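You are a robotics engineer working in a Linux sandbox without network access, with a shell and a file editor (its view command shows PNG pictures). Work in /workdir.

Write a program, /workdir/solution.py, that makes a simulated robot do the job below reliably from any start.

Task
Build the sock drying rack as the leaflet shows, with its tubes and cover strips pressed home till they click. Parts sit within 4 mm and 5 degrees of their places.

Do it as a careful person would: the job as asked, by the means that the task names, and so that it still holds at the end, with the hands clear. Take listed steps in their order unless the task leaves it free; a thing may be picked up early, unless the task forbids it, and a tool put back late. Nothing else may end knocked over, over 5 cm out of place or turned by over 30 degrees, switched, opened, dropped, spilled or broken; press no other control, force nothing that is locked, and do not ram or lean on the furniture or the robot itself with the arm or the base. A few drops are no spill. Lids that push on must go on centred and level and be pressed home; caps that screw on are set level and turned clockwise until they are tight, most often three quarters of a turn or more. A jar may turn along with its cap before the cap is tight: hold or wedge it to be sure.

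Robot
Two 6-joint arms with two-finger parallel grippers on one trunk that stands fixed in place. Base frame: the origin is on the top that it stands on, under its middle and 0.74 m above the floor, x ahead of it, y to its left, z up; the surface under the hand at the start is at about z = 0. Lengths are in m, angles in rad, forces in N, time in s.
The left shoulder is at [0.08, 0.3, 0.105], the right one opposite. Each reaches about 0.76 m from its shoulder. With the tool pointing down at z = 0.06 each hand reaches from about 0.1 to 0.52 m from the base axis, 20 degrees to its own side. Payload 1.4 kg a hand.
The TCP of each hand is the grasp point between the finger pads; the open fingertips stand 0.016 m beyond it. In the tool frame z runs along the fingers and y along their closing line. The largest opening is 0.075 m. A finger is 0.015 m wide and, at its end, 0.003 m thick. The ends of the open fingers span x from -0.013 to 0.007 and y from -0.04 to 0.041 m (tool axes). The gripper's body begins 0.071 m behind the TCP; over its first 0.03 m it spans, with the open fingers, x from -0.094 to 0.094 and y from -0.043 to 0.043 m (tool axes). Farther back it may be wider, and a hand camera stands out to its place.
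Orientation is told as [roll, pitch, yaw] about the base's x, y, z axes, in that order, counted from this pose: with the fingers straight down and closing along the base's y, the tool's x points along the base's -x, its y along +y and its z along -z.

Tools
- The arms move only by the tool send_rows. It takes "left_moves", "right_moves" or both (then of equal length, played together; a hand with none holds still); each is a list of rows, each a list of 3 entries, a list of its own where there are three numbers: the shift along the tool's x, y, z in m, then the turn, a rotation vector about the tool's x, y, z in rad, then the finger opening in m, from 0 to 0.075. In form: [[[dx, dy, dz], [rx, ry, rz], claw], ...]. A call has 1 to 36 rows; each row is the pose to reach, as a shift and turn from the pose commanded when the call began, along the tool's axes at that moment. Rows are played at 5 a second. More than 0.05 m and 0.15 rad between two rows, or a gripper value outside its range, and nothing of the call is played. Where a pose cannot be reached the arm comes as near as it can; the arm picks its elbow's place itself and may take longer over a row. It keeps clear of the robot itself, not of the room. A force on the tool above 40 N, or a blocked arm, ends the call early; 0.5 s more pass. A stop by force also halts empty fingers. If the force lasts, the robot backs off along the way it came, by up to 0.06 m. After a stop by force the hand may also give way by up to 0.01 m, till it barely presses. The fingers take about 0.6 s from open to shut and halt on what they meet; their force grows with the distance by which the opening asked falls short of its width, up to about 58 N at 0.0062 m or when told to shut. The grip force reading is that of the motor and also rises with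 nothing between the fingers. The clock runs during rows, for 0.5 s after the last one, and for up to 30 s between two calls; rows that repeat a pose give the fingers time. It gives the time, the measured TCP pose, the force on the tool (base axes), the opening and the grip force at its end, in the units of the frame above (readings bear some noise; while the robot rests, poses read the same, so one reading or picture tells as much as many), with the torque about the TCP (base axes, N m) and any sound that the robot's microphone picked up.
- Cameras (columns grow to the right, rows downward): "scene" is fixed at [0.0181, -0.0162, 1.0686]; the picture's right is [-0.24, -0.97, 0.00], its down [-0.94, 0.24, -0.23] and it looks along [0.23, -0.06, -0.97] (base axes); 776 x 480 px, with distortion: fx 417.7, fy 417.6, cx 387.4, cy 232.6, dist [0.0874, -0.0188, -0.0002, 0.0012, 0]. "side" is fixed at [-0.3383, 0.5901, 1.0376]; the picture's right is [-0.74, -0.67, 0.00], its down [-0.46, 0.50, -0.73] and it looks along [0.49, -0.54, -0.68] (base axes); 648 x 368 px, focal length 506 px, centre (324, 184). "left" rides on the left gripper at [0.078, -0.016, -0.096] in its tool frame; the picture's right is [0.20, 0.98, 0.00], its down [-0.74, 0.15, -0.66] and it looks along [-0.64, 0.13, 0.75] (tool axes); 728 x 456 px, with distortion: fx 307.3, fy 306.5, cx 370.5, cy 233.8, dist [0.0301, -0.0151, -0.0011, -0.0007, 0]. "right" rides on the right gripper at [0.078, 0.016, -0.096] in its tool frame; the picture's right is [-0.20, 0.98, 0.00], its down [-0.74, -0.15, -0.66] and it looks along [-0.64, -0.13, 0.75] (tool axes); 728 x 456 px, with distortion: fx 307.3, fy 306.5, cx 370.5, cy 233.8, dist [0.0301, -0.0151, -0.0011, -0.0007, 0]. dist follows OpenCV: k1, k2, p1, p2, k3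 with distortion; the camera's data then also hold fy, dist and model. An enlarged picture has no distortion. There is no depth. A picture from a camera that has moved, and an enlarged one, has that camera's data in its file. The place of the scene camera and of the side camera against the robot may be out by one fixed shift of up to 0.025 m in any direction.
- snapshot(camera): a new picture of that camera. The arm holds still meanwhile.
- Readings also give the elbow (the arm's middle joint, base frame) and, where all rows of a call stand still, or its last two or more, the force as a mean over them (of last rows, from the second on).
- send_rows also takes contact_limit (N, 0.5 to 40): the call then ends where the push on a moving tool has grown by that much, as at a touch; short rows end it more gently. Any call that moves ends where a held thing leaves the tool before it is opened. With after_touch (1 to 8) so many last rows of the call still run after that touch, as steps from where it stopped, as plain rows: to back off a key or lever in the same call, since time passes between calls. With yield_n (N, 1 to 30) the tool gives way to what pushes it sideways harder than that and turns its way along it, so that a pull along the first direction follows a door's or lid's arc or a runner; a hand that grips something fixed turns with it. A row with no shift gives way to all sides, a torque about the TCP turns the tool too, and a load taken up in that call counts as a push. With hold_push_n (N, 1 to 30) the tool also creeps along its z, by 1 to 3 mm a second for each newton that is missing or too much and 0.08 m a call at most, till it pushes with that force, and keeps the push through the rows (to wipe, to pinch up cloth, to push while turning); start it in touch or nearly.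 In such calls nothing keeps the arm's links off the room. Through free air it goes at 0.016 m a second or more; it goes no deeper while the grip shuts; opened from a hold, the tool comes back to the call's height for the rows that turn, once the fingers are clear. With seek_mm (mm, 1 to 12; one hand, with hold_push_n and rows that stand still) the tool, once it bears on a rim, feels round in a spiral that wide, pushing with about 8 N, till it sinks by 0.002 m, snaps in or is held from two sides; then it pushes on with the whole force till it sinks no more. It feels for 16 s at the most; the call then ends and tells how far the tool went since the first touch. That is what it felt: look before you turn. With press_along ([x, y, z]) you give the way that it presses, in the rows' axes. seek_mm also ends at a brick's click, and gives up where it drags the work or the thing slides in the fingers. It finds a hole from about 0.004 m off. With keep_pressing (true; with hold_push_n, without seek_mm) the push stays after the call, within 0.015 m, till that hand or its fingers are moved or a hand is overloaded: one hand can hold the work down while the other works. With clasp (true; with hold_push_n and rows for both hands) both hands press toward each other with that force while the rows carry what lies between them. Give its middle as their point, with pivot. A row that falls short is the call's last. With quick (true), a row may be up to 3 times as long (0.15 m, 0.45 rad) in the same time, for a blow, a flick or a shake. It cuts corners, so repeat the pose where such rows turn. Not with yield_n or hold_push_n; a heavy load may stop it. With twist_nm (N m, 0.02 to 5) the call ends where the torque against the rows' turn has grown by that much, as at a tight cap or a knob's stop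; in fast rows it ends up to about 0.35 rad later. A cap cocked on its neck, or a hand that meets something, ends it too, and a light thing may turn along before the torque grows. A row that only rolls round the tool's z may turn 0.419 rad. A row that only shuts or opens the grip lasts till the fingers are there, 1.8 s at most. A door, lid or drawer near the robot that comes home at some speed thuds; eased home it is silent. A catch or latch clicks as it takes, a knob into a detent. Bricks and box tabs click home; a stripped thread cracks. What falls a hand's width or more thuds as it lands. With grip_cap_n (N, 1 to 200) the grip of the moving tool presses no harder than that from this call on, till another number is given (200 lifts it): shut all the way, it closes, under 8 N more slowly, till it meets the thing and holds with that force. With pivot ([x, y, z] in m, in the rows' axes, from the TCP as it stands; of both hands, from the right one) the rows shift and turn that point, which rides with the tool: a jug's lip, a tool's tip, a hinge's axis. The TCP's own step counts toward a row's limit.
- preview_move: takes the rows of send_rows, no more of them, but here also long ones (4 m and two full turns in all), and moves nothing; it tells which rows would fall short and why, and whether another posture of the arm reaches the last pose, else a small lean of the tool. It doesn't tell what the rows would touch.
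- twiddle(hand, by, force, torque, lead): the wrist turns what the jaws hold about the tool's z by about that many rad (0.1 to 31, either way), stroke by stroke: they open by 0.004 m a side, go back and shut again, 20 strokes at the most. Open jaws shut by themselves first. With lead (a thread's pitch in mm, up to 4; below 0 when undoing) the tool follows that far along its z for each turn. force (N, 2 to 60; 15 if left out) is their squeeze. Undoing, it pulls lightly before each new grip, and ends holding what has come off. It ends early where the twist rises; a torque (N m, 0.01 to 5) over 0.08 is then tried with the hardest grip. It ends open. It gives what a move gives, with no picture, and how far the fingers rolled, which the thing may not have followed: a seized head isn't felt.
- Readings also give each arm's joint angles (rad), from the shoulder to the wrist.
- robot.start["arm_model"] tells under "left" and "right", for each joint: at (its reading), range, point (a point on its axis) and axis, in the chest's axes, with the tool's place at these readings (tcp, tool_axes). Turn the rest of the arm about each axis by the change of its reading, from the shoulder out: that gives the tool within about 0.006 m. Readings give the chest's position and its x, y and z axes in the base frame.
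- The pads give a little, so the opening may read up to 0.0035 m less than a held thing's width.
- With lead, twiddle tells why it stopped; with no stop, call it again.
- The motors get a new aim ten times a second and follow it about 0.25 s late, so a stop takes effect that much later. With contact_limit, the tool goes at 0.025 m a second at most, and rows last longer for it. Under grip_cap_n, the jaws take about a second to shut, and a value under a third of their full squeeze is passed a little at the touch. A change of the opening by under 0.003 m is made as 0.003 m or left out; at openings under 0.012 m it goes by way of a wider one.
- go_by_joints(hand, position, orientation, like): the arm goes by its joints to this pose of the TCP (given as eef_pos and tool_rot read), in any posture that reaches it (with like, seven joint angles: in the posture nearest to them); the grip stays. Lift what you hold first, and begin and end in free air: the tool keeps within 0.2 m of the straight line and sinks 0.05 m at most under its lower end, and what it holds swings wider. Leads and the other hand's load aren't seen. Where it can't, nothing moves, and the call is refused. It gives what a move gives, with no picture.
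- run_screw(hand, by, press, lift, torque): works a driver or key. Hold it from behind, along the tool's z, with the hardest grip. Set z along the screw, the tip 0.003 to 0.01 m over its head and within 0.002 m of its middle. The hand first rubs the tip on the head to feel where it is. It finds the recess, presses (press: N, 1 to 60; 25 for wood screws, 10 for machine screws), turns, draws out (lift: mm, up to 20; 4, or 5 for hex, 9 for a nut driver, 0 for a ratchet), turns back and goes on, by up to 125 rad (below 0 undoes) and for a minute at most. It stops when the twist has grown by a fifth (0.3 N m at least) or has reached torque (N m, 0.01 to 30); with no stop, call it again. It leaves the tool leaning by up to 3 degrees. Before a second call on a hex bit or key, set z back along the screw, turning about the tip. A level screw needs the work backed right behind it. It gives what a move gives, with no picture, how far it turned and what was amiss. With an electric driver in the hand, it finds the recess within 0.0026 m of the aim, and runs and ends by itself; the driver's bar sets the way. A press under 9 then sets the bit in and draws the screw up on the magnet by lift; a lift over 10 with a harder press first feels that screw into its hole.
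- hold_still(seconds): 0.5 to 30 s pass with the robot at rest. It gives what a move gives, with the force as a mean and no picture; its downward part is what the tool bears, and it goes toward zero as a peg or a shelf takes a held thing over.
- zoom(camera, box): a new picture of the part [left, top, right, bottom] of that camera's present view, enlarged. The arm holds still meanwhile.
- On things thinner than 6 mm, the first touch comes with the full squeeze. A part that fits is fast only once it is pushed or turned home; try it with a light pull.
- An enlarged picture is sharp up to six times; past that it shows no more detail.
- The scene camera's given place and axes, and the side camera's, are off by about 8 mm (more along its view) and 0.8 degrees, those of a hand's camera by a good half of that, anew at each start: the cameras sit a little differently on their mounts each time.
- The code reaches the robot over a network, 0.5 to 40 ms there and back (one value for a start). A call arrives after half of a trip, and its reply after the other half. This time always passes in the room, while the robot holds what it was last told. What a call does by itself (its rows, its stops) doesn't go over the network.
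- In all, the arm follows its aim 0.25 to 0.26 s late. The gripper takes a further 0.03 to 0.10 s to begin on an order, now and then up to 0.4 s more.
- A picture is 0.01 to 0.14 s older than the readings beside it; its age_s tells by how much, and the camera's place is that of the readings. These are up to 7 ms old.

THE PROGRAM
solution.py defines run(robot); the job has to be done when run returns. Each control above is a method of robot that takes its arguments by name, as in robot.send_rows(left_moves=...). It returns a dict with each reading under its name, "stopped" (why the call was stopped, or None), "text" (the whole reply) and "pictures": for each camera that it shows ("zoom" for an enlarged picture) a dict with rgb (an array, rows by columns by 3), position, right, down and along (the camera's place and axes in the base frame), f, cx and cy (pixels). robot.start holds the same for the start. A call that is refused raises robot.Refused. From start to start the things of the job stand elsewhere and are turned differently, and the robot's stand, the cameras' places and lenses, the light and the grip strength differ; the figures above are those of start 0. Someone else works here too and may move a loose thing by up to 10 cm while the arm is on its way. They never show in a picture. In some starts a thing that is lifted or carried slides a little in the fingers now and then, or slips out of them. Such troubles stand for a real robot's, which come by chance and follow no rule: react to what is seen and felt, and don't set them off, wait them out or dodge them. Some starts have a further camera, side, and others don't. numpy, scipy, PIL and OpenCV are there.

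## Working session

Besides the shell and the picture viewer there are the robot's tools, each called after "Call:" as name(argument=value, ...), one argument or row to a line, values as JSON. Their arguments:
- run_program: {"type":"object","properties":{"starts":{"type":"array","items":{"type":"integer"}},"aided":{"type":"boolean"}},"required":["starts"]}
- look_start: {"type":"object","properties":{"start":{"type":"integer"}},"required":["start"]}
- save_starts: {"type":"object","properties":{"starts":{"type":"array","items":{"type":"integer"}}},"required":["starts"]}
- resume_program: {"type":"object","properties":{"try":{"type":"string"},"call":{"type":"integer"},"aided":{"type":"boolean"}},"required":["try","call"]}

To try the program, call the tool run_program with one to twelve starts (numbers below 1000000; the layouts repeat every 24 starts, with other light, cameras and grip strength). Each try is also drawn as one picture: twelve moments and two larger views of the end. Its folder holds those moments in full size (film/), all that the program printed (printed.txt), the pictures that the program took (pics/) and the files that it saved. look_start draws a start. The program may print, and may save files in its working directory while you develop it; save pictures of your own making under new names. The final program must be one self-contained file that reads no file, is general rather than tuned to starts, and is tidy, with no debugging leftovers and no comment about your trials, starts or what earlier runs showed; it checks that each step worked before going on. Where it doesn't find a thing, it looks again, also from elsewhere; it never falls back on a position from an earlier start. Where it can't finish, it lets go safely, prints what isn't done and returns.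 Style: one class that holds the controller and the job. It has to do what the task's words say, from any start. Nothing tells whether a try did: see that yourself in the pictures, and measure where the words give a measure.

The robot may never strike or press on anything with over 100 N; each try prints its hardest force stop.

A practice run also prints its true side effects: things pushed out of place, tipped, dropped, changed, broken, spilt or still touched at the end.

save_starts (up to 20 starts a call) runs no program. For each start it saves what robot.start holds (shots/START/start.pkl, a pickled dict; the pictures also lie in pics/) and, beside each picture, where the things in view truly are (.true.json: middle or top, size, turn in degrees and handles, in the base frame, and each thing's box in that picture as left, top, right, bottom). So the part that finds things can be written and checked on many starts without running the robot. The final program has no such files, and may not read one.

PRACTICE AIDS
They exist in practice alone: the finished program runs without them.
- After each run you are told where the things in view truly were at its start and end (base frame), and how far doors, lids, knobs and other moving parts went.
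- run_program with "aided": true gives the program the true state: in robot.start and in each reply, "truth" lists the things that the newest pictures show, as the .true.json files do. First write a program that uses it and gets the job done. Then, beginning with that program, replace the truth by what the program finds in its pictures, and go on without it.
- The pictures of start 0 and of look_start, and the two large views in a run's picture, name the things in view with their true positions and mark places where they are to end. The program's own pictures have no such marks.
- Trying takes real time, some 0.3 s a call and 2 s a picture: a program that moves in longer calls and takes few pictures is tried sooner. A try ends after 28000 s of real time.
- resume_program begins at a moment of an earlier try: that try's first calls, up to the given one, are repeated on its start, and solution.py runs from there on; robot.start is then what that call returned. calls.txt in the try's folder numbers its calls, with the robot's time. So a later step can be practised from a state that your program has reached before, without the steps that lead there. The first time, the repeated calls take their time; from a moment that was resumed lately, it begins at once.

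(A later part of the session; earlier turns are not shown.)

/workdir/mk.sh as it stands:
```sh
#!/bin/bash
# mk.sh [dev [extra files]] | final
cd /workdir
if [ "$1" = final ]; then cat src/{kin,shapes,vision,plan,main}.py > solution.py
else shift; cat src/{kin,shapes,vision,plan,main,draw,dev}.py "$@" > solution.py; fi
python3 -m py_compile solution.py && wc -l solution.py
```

```bash
cd /workdir; cat src/plan.py
```

```text
# ---------------------------------------------------------------- planning

def chain(*beads):
    """Spheres (x, y, z, radius); between two given ones comes the count of steps from one to the next."""
    steps = [np.linspace(a, b, count + 1)[1:] for a, count, b in zip(beads[::2], beads[1::2], beads[2::2])]
    return np.vstack([beads[0], *steps])


def bar_grasps(height, offsets):
    """Tool poses across a lying bar, and how awkward each is."""
    offset, tilt = (grid.ravel() for grid in np.meshgrid(offsets, np.radians(np.arange(-30, 46, 7.5))))
    poses = shifted(np.outer(offset, EX) + height * UP) @ turned(1, -tilt) @ TOOL_DOWN
    return poses, ((offset - 0.01) / 0.06) ** 2 + (tilt / 0.7) ** 2


def tube_grasps(heights, tilts):
    """Tool poses on a standing tube, and how awkward each is."""
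    height, tilt = (grid.ravel() for grid in np.meshgrid(heights, np.radians(tilts)))
    poses = shifted(np.outer(height, UP)) @ turned(1, -tilt) @ TOOL_DOWN
    return poses, ((height - 0.085) / 0.06) ** 2 + ((np.abs(tilt) - 0.6) / 0.5) ** 2


def with_makeshifts(usual, move, makeshifts):
    """Adds grasps, moved on the part, that are meant for a part which has fallen."""
    return np.concatenate([usual[0], move @ makeshifts[0]]), np.r_[usual[1], makeshifts[1] + 25]


def fingertip_poses():
    """Tool poses that put the lowest corner of the shut fingertips on a spot."""
    tilt, roll = (np.radians(grid.ravel()) for grid in np.meshgrid(np.arange(5, 56, 5), np.arange(-135, 181, 45)))
    corners = np.outer(0.0015 + 0.004 * np.cos(roll), EX) + 0.0145 * UP
    return turned(1, -tilt) @ TOOL_DOWN @ turned(2, roll) @ shifted(-corners), (tilt / 0.6) ** 2 + (roll / 3) ** 2


def either_way(axis, turns):
    """The given turns of a part, each also with its ends swapped about that axis."""
    return np.concatenate([turns, turned(axis, np.pi) @ turns])


def handling(width, opening, depth, grasps, alike, beads, ends, leeway=(0,)):
    """How a kind of part is handled: `depth` is how far it goes into its seat, `alike` are the turns
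    that leave it looking the same, and `leeway` the steps by which the hand may be askew where reach is short."""
    return SimpleNamespace(width=width, opening=opening, depth=depth, grasps=grasps[0], awkward=grasps[1],
                           alike=alike, beads=np.vstack(beads), ends=np.array(ends, float), leeway=np.array(leeway))


SPINS = np.radians(np.arange(0, 360, 12))
LEEWAY = range(-4, 5)
ALONG_BAR = np.linspace(-0.08, 0.08, 9)
TUBE_GRASPS = with_makeshifts(tube_grasps((0.085, 0.1, 0.12, 0.14), np.arange(15, 70, 9)), shifted(-0.0085 * EX),
                              tube_grasps((0.09, 0.13), (-75, -60, -47, 60, 70, 80, 90)))
RAIL_GRASPS = with_makeshifts(bar_grasps(0.033, ALONG_BAR), shifted(0.028 * UP) @ turned(0, np.pi / 2),
                              bar_grasps(0.007, (-0.034, 0, 0.034)))
ROD_GRASPS = with_makeshifts(bar_grasps(0.006, (-0.085, -0.06, -0.03, 0, 0.03, 0.06, 0.085)), shifted(0.0035 * UP),
                             bar_grasps(0.006, (-0.07, 0, 0.07)))
HANDLING = {
    "tube": handling(0.016, 0.046, 0.028, TUBE_GRASPS, either_way(0, turned(2, SPINS)),
                     [chain((0, 0, 0.008, TUBE_R), 9, (0, 0, 0.152, TUBE_R))], [(0, 0, 0), (0, 0, 0.06)]),
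    "rail": handling(0.02, 0.042, 0.017, RAIL_GRASPS, either_way(2, [np.eye(4)]),
                     [chain((-0.1, 0, 0.029, 0.012), 12, (0.1, 0, 0.029, 0.012)),
                      chain((-SOCKET_Y, 0, 0.012, 0.014), 1, (SOCKET_Y, 0, 0.012, 0.014))],
                     [(-SOCKET_Y, 0, 0), (SOCKET_Y, 0, 0)], LEEWAY),
    "rod": handling(0.01, 0.028, 0.012, ROD_GRASPS, either_way(2, turned(0, SPINS)),
                    [chain((-0.126, 0, 0, 0.006), 18, (0.126, 0, 0, 0.006))], [(-SOCKET_X, 0, 0), (SOCKET_X, 0, 0)]),
    "strip": handling(0.02, 0.042, 0.008, bar_grasps(0.0175, ALONG_BAR), either_way(2, [np.eye(4)]),
                      [chain((-0.103, y, 0.005, 0.005), 12, (0.103, y, 0.005, 0.005)) for y in (-0.005, 0.005)],
                      [(-PEG_X, 0, 0), (PEG_X, 0, 0)], LEEWAY)}
HANDLING["tube"].alike[len(SPINS):, 2, 3] = TUBE_LENGTH
HANDLING["spot"] = handling(0, 0, 0.006, fingertip_poses(), turned(2, SPINS), [(0, 0, 0.005, 0)], [(0, 0, 0)])
HOVER = 0.008  # gap under a part while it is lined up with its seat
LEAST_OUTREACH = 0.045
SLANTS = (0, 0.07, 0.14, 0.21, 0.28)
PRESSES = (14, 22, 28, 34)  # N, tried in turn till a part clicks

LINK_BEADS = {1: chain((0, 0, 0.19, 0.038), 2, (0, 0, 0.27, 0.045)),
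              2: chain((-0.03, 0, 0.02, 0.07), 1, (-0.06, 0, 0.1, 0.04), 3, (-0.06, 0, 0.245, 0.045)),
              3: chain((-0.02, 0, 0.07, 0.06))}
PALM_BEADS = np.vstack([chain((-0.05, 0, -0.18, 0.045), 2, (-0.05, 0, -0.11, 0.042))]
                       + [chain((-0.084, y, -0.076, 0.016), 3, (-0.004, y, -0.076, 0.016)) for y in (-0.032, 0, 0.032)])
FINGER_BEADS = chain((-0.002, 0, -0.05, 0.0105), 4, (0.004, 0, -0.014, 0.0035), 4, (0.005, 0, 0.013, 0.002), 1,
                     (-0.003, 0, 0.013, 0.002), 4, (-0.025, 0, -0.016, 0.003), 3, (-0.045, 0, -0.043, 0.008), 3,
                     (-0.088, 0, -0.059, 0.009))


def arm_beads(arm, q, gap, load=None):
    """Centres and radii of spheres that fill an arm in the postures q; `load` holds more, in the tool's frame."""
    fingers = [FINGER_BEADS + np.outer(gap / 2 + FINGER_BEADS[:, 3], (0, side, 0, 0)) for side in (-1, 1)]
    eye = arm.camera.local[:3, 3]
    camera = chain((0, eye[1], -0.116, 0.013), 2, (0.05, eye[1], -0.116, 0.013), 1, (*(eye + (0.009, 0, -0.011)), 0.03))
    sets = [*LINK_BEADS.items(), (6, np.vstack([PALM_BEADS, camera, *fingers]))] + ([] if load is None else [(6, load)])
    frames = true_frames(arm.hand, arm.errors, q)
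    centres = [beads[..., :3] @ frames[:, link, :3, :3].transpose(0, 2, 1) + frames[:, link, None, :3, 3]
               for link, beads in sets]
    radii = [beads.reshape(-1, *beads.shape[-2:])[0, :, 3] for _, beads in sets]
    return np.float32(np.concatenate(centres, 1)), np.float32(np.concatenate(radii))


def load_beads(kind, grasps):
    """The spheres of a held part in the tool's frame."""
    beads = HANDLING[kind].beads
    placed = np.c_[beads[:, :3], np.ones(len(beads))] @ np.swapaxes(inv(grasps), -1, -2)
    placed[..., 3] = beads[:, 3]
    return placed


def obstacles_of(things, other_arm=None):
    """The rounded boxes that an arm has to keep clear of."""
    boxes = [(where(thing) @ shifted(row[:3]), row[3:]) for thing in things for row in thing.shape.bulk]
    if other_arm:
        centres, radii = arm_beads(other_arm, other_arm.q[None], 0)
        boxes += [(shifted(centre), (0, 0, 0, r + 0.035)) for centre, r in zip(centres[0], radii) if r > 0.02]
        boxes += [(where(other_arm.tool) @ shifted((-0.04, 0, -0.04)), (0.05, 0.05, 0.05, 0.02))]
    frames, sizes = np.float32(inv([T for T, _ in boxes])), np.float32([size for _, size in boxes])
    return SimpleNamespace(turns=frames[:, :3, :3].transpose(1, 2, 0).copy(), shifts=frames[:, :3, 3].T,
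                           halves=sizes[:, :3].T, radii=sizes[:, 3])


def distance_to(obstacles, centres, radii):
    """The least distance from each row of spheres to the obstacles."""
    nearest = []
    for points in np.array_split(centres.reshape(-1, 3), 1 + centres.size // 6000):
        squares = sum(np.maximum(np.abs(points @ turn + shift) - half, 0) ** 2
                      for turn, shift, half in zip(obstacles.turns, obstacles.shifts, obstacles.halves))
        nearest.append((np.sqrt(squares) - obstacles.radii).min(1))
    return (np.concatenate(nearest).reshape(centres.shape[:2]) - radii).min(1)


def surroundings(things, other_arm):
    """The obstacles for an arm, and those of them that are no part of the robot."""
    obstacles = obstacles_of(things, other_arm)
    obstacles.outer = obstacles_of([thing for thing in things if thing.kind != "body"])
    return obstacles


def clearance(arm, q, gap, load, obstacles):
    """The least distance, in each posture, to the obstacles and from the hand to the upper arm.
    Near the shoulder the arm strays little, so a distance there counts threefold."""
    shoulder = true_frames(arm.hand, arm.errors, q)[:, None, 1, :3]
    root = distance_to(obstacles.outer, shoulder[..., 3] + np.linspace(0.05, 0.17, 6)[:, None] * shoulder[..., 2], 0.035)
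    centres, radii = arm_beads(arm, q, gap, load)
    upper, hand = slice(len(LINK_BEADS[1])), slice(sum(map(len, LINK_BEADS.values())), None)
    own = np.linalg.norm(centres[:, hand, None] - centres[:, None, upper], axis=3) - radii[hand, None] - radii[upper]
    return np.min([distance_to(obstacles, centres, radii), own.min((1, 2)), 3 * root], 0)


GUARDED = obstacles_of([make_thing("guard", np.eye(4))])


def guard_clearance(arm, q):
    """How far postures are from those that the robot refuses as too near to its own body."""
    beads = np.array([(-0.037, 0, -0.075, 0.08), (0.085, arm.camera.local[1, 3], -0.111, 0.03),
                      (-0.002, -0.039, -0.008, 0.032), (-0.002, 0.039, -0.008, 0.032)])
    frames = shifted(ARM_FOOT[arm.hand]) @ link_frames(q)
    centres = beads[:, :3] @ frames[:, 6, :3, :3].transpose(0, 2, 1) + frames[:, 6, None, :3, 3]
    upper_arm = np.linspace(frames[:, 1, :3, 3], frames[:, 2, :3, 3], 9, axis=1)
    own = np.linalg.norm(centres[:, None] - upper_arm[:, :, None], axis=3) - beads[:, 3] - 0.03
    return np.minimum(distance_to(GUARDED, centres, beads[:, 3]), own.min((1, 2)))


def outreach(q):
    """How far the wrist stands out from the arm's upright axis; near it, the arm's yaw is ill defined."""
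    wrist = link_frames(q)[..., 4, :, 3]
    return wrist[..., 0] * np.cos(q[..., 0]) + wrist[..., 1] * np.sin(q[..., 0])


def posture(arm, T):
    return motor_angles(arm.hand, arm.errors, T @ inv(arm.bias))


def easy_posture(arm, T):
    """Postures that bring the TCP to T, with the fingers swung outward as far as the wrist's limit demands."""
    T = T.copy()
    out = T[..., :3, 3] - T[..., :3, :3] @ TCP_OFFSET - ARM_FOOT[arm.hand]
    yaw = np.arctan2(out[..., 1], out[..., 0])
    for _ in range(9):
        q = posture(arm, T)
        excess = np.nan_to_num(np.maximum(q[..., 3] - Q_HIGH[3], (Q_LOW[2] - q[..., 2]) / 3) + 0.04, nan=0.15)
        if np.all(excess < 0.002):
            break
        swing = turned(2, yaw) @ turned(1, -0.8 * np.clip(excess, 0, 0.25)) @ turned(2, -yaw)
        T[..., :3, :3] = (swing @ T)[..., :3, :3]
    return q


def stations(kind, T):
    """Where the tool passes when it takes or sets down a part at T: empty, there, hovering, and clear above."""
    depth = HANDLING[kind].depth
    lean = T[..., 2:3, 1]
    between_fingers = unit(UP - lean * T[..., :3, 1] - lean ** 2 * T[..., :3, 2])
    away = T @ shifted((0, 0, -0.055)) if kind == "tube" else shifted(0.045 * between_fingers) @ T
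    return away, T, shifted((depth + HOVER) * UP) @ T, shifted((depth + 0.035) * UP) @ T


def press_offset(arm, q, point, force, slant=0.0):
    """By how much the motors' aim has to lead the posture q for the tool to press down at a point.
    With a slant, that share of the force goes outward, away from the arm's foot."""
    outward = turned(2, q[..., 0])[..., :3, 0]
    push = force * (slant * outward - UP)[..., None, :]
    return joint_torques(true_frames(arm.hand, arm.errors, q), point, push) * (1 / STIFFNESS + ERROR_MEAN[6:12])


def press_costs(arm, q):
    """For each slant: how hard it is to press from the postures q; inf where the robot would not take such an aim."""
    tips, costs = true_frames(arm.hand, arm.errors, q)[:, 6, :3, 3], []
    for slant in SLANTS:
        aim = q + press_offset(arm, q, tips, PRESSES[-2], slant)
        taken = (headroom(aim) > 0) & (outreach(aim) > 0.7 * LEAST_OUTREACH) & (guard_clearance(arm, aim) > 0.008)
        costs.append(np.where(taken, (np.abs(aim - q)[:, 3:].max(1) / 0.35) ** 2 + 15 * slant, np.inf))
    return np.array(costs)


def visit_costs(arm, kind, poses, grasps, obstacles, seating):
    """How hard it is to take or seat a part at poses, given in rows with one for each grasp; inf if impossible."""
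    T = (poses @ grasps).reshape(-1, 4, 4)
    costs = np.full(len(T), np.inf)
    able = np.flatnonzero(headroom(joint_angles(inv(shifted(ARM_FOOT[arm.hand])) @ T)) > -0.1)
    away, at, hover, above = stations(kind, T[able])
    q = np.array([easy_posture(arm, away), posture(arm, at), posture(arm, hover), easy_posture(arm, above)])
    room = headroom(q[1:3]).min(0)
    good = (room > 0.04) & (headroom(q).min(0) > 0.01) & (outreach(q).min(0) > LEAST_OUTREACH)
    able, q, room = able[good], q[:, good], room[good]
    if len(able):
        how, load = HANDLING[kind], load_beads(kind, grasps[able % len(grasps)])
        space = np.min([clearance(arm, q[0], how.opening, None, obstacles) - 0.006,
                        clearance(arm, q[1], how.opening, None, obstacles),
                        clearance(arm, q[3], how.width, load, obstacles) - 0.006], 0)
        stretch = 2 * ramp(q[2, :, 2], 1.0, 0.4) + ramp(np.abs(q[1, :, 4]), 0.7, 1.3) + ramp(outreach(q[1]), 0.13, 0.04)
        guard = np.min([guard_clearance(arm, postures) for postures in q], 0)
        effort = (3 * ramp(space, 0.012, 0) ** 3 + 2 * ramp(room, 0.2, 0.04) ** 2 + 2 * stretch ** 2
                  + 16 * ramp(guard, 0.035, -0.005) ** 2 + (space < 0.0005) * (50 - 5000 * space))
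        costs[able] = np.where((space > -0.004) & (guard > -0.005), effort, np.inf)
        if seating and kind in ("tube", "spot"):
            costs[able] += np.minimum(press_costs(arm, q[1]).min(0), np.inf if kind == "spot" else 8)
    return costs.reshape(len(poses), -1)


def best_visits(arm, kind, pose, grasps, obstacles, seating=False):
    """For each grasp: the least cost of a visit to a part at that pose, and the turn of the part that gives it.
    Where reach is short, a bar is seated leaning over, or taken askew so that the fingers swing it round."""
    how = HANDLING[kind]
    if seating:
        askew = turned(0, np.outer(0.07 * how.leeway, np.ones(len(grasps))))
    else:
        askew = shifted(grasps[:, :3, 3]) @ turned(2, 0.17 * how.leeway)[:, None] @ shifted(-grasps[:, :3, 3])
    turns = (how.alike[:, None, None] @ askew).reshape(-1, *grasps.shape)
    steps = np.tile(np.abs(how.leeway), len(how.alike))[:, None]
    costs = visit_costs(arm, kind, pose @ turns, grasps, obstacles, seating) + 2 * (steps > 0) + 0.6 * steps ** 2
    return costs.min(0), turns[costs.argmin(0), np.arange(len(grasps))]


LEVERS = np.array([0.4, 0.4, 0.35, 0.25, 0.2, 0.12])  # m that the hand moves per rad of each joint


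def span(a, b):
    return np.linalg.norm((b - a) * LEVERS, axis=-1)


def find_route(start, goal, space_at, rng):
    """Postures from start to goal with free straight moves between them (two random trees), or None."""
    ends = np.array([start, goal])
    least = space_at(ends)
    least = np.minimum(0.7 * least, least - 0.002)

    def free(a, b):
        q = np.linspace(a, b, 2 + int(span(a, b) / 0.012))
        return np.all(space_at(q) >= np.minimum((least + 0.12 * span(ends, q[:, None])).min(1), 0.035))

    trees = [[[start]], [[goal]]]
    route = [start, goal] if free(start, goal) else None
    for attempt in range(1500):
        if route:
            return shorten(route, free, rng)
        side = attempt % 2
        aim = start + rng.uniform() * (goal - start) + rng.normal((0, -0.25, -0.25, 0, 0, 0), 0.25 + attempt / 1500)
        branch = min(trees[side], key=lambda path: span(path[-1], aim))
        step = (aim - branch[-1]) * min(1, rng.uniform(0.03, 0.25) / span(branch[-1], aim))
        node = np.clip(branch[-1] + step, Q_LOW + 0.05, Q_HIGH - 0.05)
        if free(branch[-1], node):
            trees[side].append(branch + [node])
            other = min(trees[1 - side], key=lambda path: span(path[-1], node))
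            if free(node, other[-1]):
                route = (branch + [node] + other[::-1])[::-1 if side else 1]
    return None


def shorten(route, free, rng):
    for _ in range(12):
        i, j = np.sort(rng.integers(len(route), size=2))
        if j > i + 1 and free(route[i], route[j]):
            route = route[:i + 1] + route[j:]
    return route


def paced(a, b, step=0.04):
    """Postures for the rows from a to b, easing in and out, with the tool moving by at most `step` a row."""
    if headroom(b) < -0.2:
        raise RuntimeError("a pose is out of reach")
    for count in range(1, 400):
        share = (1 - np.cos(np.linspace(0, np.pi, count + 1))) / 4 + np.linspace(0, 0.5, count + 1)
        q = a + share[:, None] * (b - a)
        tool = link_frames(q)[:, 6]
        moves = np.linalg.norm(twist(inv(tool[:-1]) @ tool[1:]).reshape(-1, 2, 3), axis=2)
        if np.all(moves < (step, 3.1 * step)) and np.abs(np.diff(q, axis=0)).max() < 4 * step:
            break
    return list(q[1:])
```

```bash
cd /workdir; cat src/dev.py; cat exp/drop.py; cat brief.sh; ./mk.sh dev; rm -rf old/src_025; cp -r src old/src_025; df -h /workdir | tail -1; nproc
```

```text
# ======== dev only
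import sys,pickle,time,traceback,os
np.set_printoptions(precision=1,suppress=True,linewidth=170)
DEV=SimpleNamespace(times={},truth=[],n=0,b=None,t=0,calls=0,t0=time.time(),out=open('log.txt','w',buffering=1))
def say(*a): print(f'[{DEV.calls} {DEV.t:.0f}s]',*a,file=DEV.out)
NAMES={'rack base':('base',.017),'notched rail':('rail',.0235),'cover strip':('strip',.005),'drying rod':('rod',0),'upright tube':('tube',.08),'tube holder':('holder',.016)}
def mid(t): return apply(where(t),[0,0,dict(NAMES.values()).get(t.kind,0)])
def versus(t):
    c=[x for x in DEV.truth if NAMES.get(x['name'],'?')[0]==t.kind]
    if not c: return f'{t.kind}@{mid(t)*1000}'
    x=min(c,key=lambda x:np.linalg.norm(x['centre']-mid(t)))
    return f"{t.kind} true {np.array(x['centre'])*1000} tilt {x['tilt']} est-true {(mid(t)-x['centre'])*1000}"
class Spy:
    def __init__(s,r): s.r=r;s.start=r.start;s.Refused=r.Refused
    def __getattr__(s,n):
        def f(**k):
            t=time.time();r=getattr(s.r,n)(**k);e=DEV.times.setdefault(n+k.get('camera',''),[0,0]);e[0]+=1;e[1]+=time.time()-t;DEV.calls+=1;DEV.t=r.get('time',DEV.t)
            if r.get('truth') and r.get('pictures'):
                DEV.truth=r['truth']+([x for x in DEV.truth if all(x['name']!=y['name'] or np.abs(np.subtract(x['centre'],y['centre'])).max()>.003 for y in r['truth'])] if n=='zoom' else [])
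            if r.get('pictures'): os.makedirs('rp',exist_ok=True);pickle.dump((n,k,[{a:b for a,b in p.items() if a!='rgb'} for p in r['pictures'].values()][0],r.get('truth')),open(f'rp/{DEV.calls}.pkl','wb'))
            extra=[l for l in r['text'].split('\n') if l and not l.startswith(('time','left_','right_','chest','taken','left joints allow','right joints allow','stops so far'))]
            if r.get('stopped'): say('STOPPED',r['stopped'])
            if extra and n not in('zoom',): say('TEXT',n,extra)
            return r
        return f
_fit=fit_edges
def fit_edges(views,things,free,occ,rounds=9):
    before=[t.local for t in free];F=_fit(views,things,free,occ,rounds);DEV.n+=1
    os.makedirs('fits',exist_ok=True);tile([draw(F,v) for v in views],min(2,len(views)),f'fits/{DEV.n:03d}.jpg')
    sup={}
    for g in F.groups: sup.setdefault((g.view.camera,),None) if 0 else None
    kinds=sorted({t.kind for t in things})
    say(f'  fit {DEV.n}',' | '.join(c.kind+': '+' '.join('%s %.2f/%d'%(k,*s) for k in kinds for s in[support(F,[t for t in things if t.kind==k],c)] if s[1]) for c in {id(v.camera):v.camera for v in views}.values()))
    if len(free)<5: say('     ',*[f'{t.kind} {twist(inv(b)@t.local)*1000}' for t,b in zip(free,before)])
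    return F
def wrap(name,after=None,before=None):
    f=getattr(RackBuilder,name)
    def g(self,*a,**k):
        if before: before(self,*a,**k)
        r=f(self,*a,**k)
        if after: after(self,r,*a,**k)
        return r
    setattr(RackBuilder,name,g)
def dpose(A,B): return np.r_[B[:3,3]-A[:3,3],twist(B@inv(A))[3:]]*1000
wrap('survey',lambda s,r:[say(versus(t)) for DEV.truth in[s.robot.start.get('truth',[])] for t in s.things] if not s.arms[0].sightings else 0)
wrap('calibrate',lambda s,r,a:say('errors',a.hand,len(a.sightings),a.errors*1000))
wrap('settle',lambda s,r,a,q,*k,**kw:say('settle',dpose(link_frames(q)[6],link_frames(a.q)[6])))
wrap('glide',lambda s,r,a,T,*k,**kw:say('glide',dpose(T,where(a.tool)),'F',r[a.hand+'_ft_force'],'gap',a.gap))
wrap('press',lambda s,r,a,T,p,f:say('press',f,dpose(T,where(a.tool)),'F',r.get(a.hand+'_mean force')))
wrap('look',lambda s,r,a,loose=(),*k,**kw:[say('   ',versus(t)) for t in [*loose,a.load] if t and t.shape])
_mis=misplacement
def misplacement(p,T):
    r=_mis(p,T);f=sys._getframe(1).f_code.co_name
    if f!='inspect' or abs(r).max()>.0015: say('misplaced',f,p.kind,r.ravel()*1000)
    return r
_align=align
def align(v,t,m,*a,**k):
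    b=m.local;r=_align(v,t,m,*a,**k);d=twist(inv(b)@m.local)*1000
    if r: say('  ALIGN',m.kind,t[0].kind,d)
    return r
wrap('insert',lambda s,r,*a:say('inserted' if r else '!! MISS'))
wrap('post_watcher',lambda s,r,a,t:say('watcher',s.other(a).watching,where(s.other(a).camera)[:3,3]*1000,s.other(a).q))
wrap('pick',before=lambda s,a,p,g:say('==== PICK',a.hand,p.kind,mid(p)*1000,'grasp',g[:3,3]*1000,np.degrees(np.arctan2(g[0,2],-g[2,2])).round()))
wrap('place',lambda s,r,a,t:say('==== PLACED' if s.part.seat else '==== LAID',s.part.kind,apply(inv(where(t)),mid(s.part))*1000),lambda s,a,t:say('==== PLACE',s.part.kind,t.local[:3,3]*1000,where(t)[:3,3]*1000))
wrap('best_turn',lambda s,r,a,p,T,g,*k:say('turn',np.degrees(Rotation.from_matrix(r[:3,:3]).as_euler('xyz')),'q',(posture(a,T@r@g)*100).round(),'guard',guard_clearance(a,posture(a,T@r@g)[None])*1000))
wrap('lose',before=lambda s,t:say('!! LOSE',t.kind,mid(t)*1000))
wrap('try_out',lambda s,r,t,*a:say('  try',t.kind,round(r[0],2),mid(t)*1000))
wrap('locate',lambda s,r,t,c:say('locate',t.kind,bool(r),versus(t)))
def keep(s,r):
    for t in s.of_kind(s.part.kind): t.seat and say('   ',versus(t))
    dump(s,f'st/{DEV.calls}.pkl')
wrap('inspect',keep)
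wrap('recover',before=lambda s,a:a is s.arms[0] and say('!! TROUBLE',traceback.format_exc().strip().split('\n')[-1],'IN',[f.name for f in traceback.extract_tb(sys.exc_info()[2]) if f.name!='g']))
wrap('press_with_fingertips',before=lambda s,t:say('==== PRESS'))
def dump(s,name,extra=None):
    cams=[s.scene]+[a.camera for a in s.arms];rgb=[c.view.rgb for c in cams]
    for c in cams: c.view.rgb=None
    os.makedirs(name.split('/')[0],exist_ok=True);pickle.dump({**{k:v for k,v in vars(s).items() if k not in('robot','troubles')},'extra':extra},open(name,'wb'))
    for c,x in zip(cams,rgb): c.view.rgb=x
wrap('look',before=lambda s,a,loose=(),subject=None,sliding=None:dump(s,f'lk/{DEV.calls}.pkl',(a,loose,subject,sliding)))
_run=run;RESUME=None
def run(robot):
    try:
        if RESUME:
            b=RackBuilder.__new__(RackBuilder);vars(b).update(pickle.loads(RESUME));b.robot=Spy(robot);b.troubles=RuntimeError,ValueError,robot.Refused;b.assemble()
        else: _run(Spy(robot))
    except Exception: say(traceback.format_exc());print(traceback.format_exc()[-600:])
    print('real',round(time.time()-DEV.t0),'cpu',round(time.process_time()),{k:(a,round(b)) for k,(a,b) in DEV.times.items()})
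# dev only: lets go of parts on purpose, to practise the recovery
_S=int(re.search(r'start(\d+)',os.getcwd())[1]);_R=np.random.default_rng(_S)
PLAN={'tube':[[2,4],[],[3],[]][_S%4],'rail':[[],[1],[],[2]][_S%4],'rod':[[3],[2,5],[1,4],[2,6]][_S%4],'strip':[[1],[2],[1,2],[1]][_S%4]}
DEV.seen={};DEV.due=None
def _note(s,r,a,p,g):
    L=DEV.seen.setdefault(p.kind,[])
    if p.serial not in L:
        L.append(p.serial)
        if len(L) in PLAN[p.kind]: DEV.due=_R.choice(['glide','travel','travel','shake'])
wrap('take_hold',_note)
_play=RackBuilder.play
def _dropping(s,a,ps,opening=None):
    if a.load and DEV.due==sys._getframe(1).f_code.co_name:
        DEV.due=None;ps=list(ps)[:max(1,int(len(ps)*_R.uniform(.3,.9)))];_play(s,a,ps);say('!! DROP',a.load.kind,mid(a.load)*1000)
        _play(s,a,[ps[-1]]*3,HANDLING[a.load.kind].width+.012);return _play(s,a,[ps[-1]]*3,0)
    return _play(s,a,ps,opening)
RackBuilder.play=_dropping
#!/bin/bash
# brief.sh RUN : one line of events per start
python3 - $1 <<'P'
import sys,re,glob
for d in sorted(glob.glob(f'/workdir/runs/{int(sys.argv[1]):03d}_start*')):
    out=[];seen=set()
    for l in open(d+'/log.txt'):
        m=re.match(r'\[(\d+) \d+s\] +(.*)',l)
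        if not m:
            if 'Error' in l and 'raise' not in l: out.append(l.strip()[:80])
            continue
        n,t=m[1],m[2];w=t.split()
        if t.startswith('==== PICK'): out.append(f'{n}:{w[2][0]}-{w[3]}')
        elif t.startswith('==== PLACED'): out[-1]+='.'
        elif t.startswith('==== LAID'): out.append('laid')
        elif t.startswith('==== PRESS'): out.append('P')
        elif t.startswith('!! MISS'): out.append('M')
        elif t.startswith('watcher False'): out.append('nw')
        elif t.startswith('!!'): out.append(f'<{n} '+re.sub(r'TROUBLE RuntimeError: |out of reach, approached as far as the arm can: row \d+|IN \[.*','',t[3:])[:70]+'>')
        elif t.startswith('TEXT'):
            for x in eval(t[t.index('['):]):
                k=re.sub(r'[\d.]+','',x)
                if x=='heard: snap': out[-1]+='*'
                elif not re.search('reach|stopped',x) and (k not in seen or 'heard' in x): seen.add(k);out.append(f'<{n} {x[:110]}>')
    print(d.split('/')[-1],' '.join(out))
P
1929 solution.py
/dev/vda        252G  8.4G   73G  11% /
2
```

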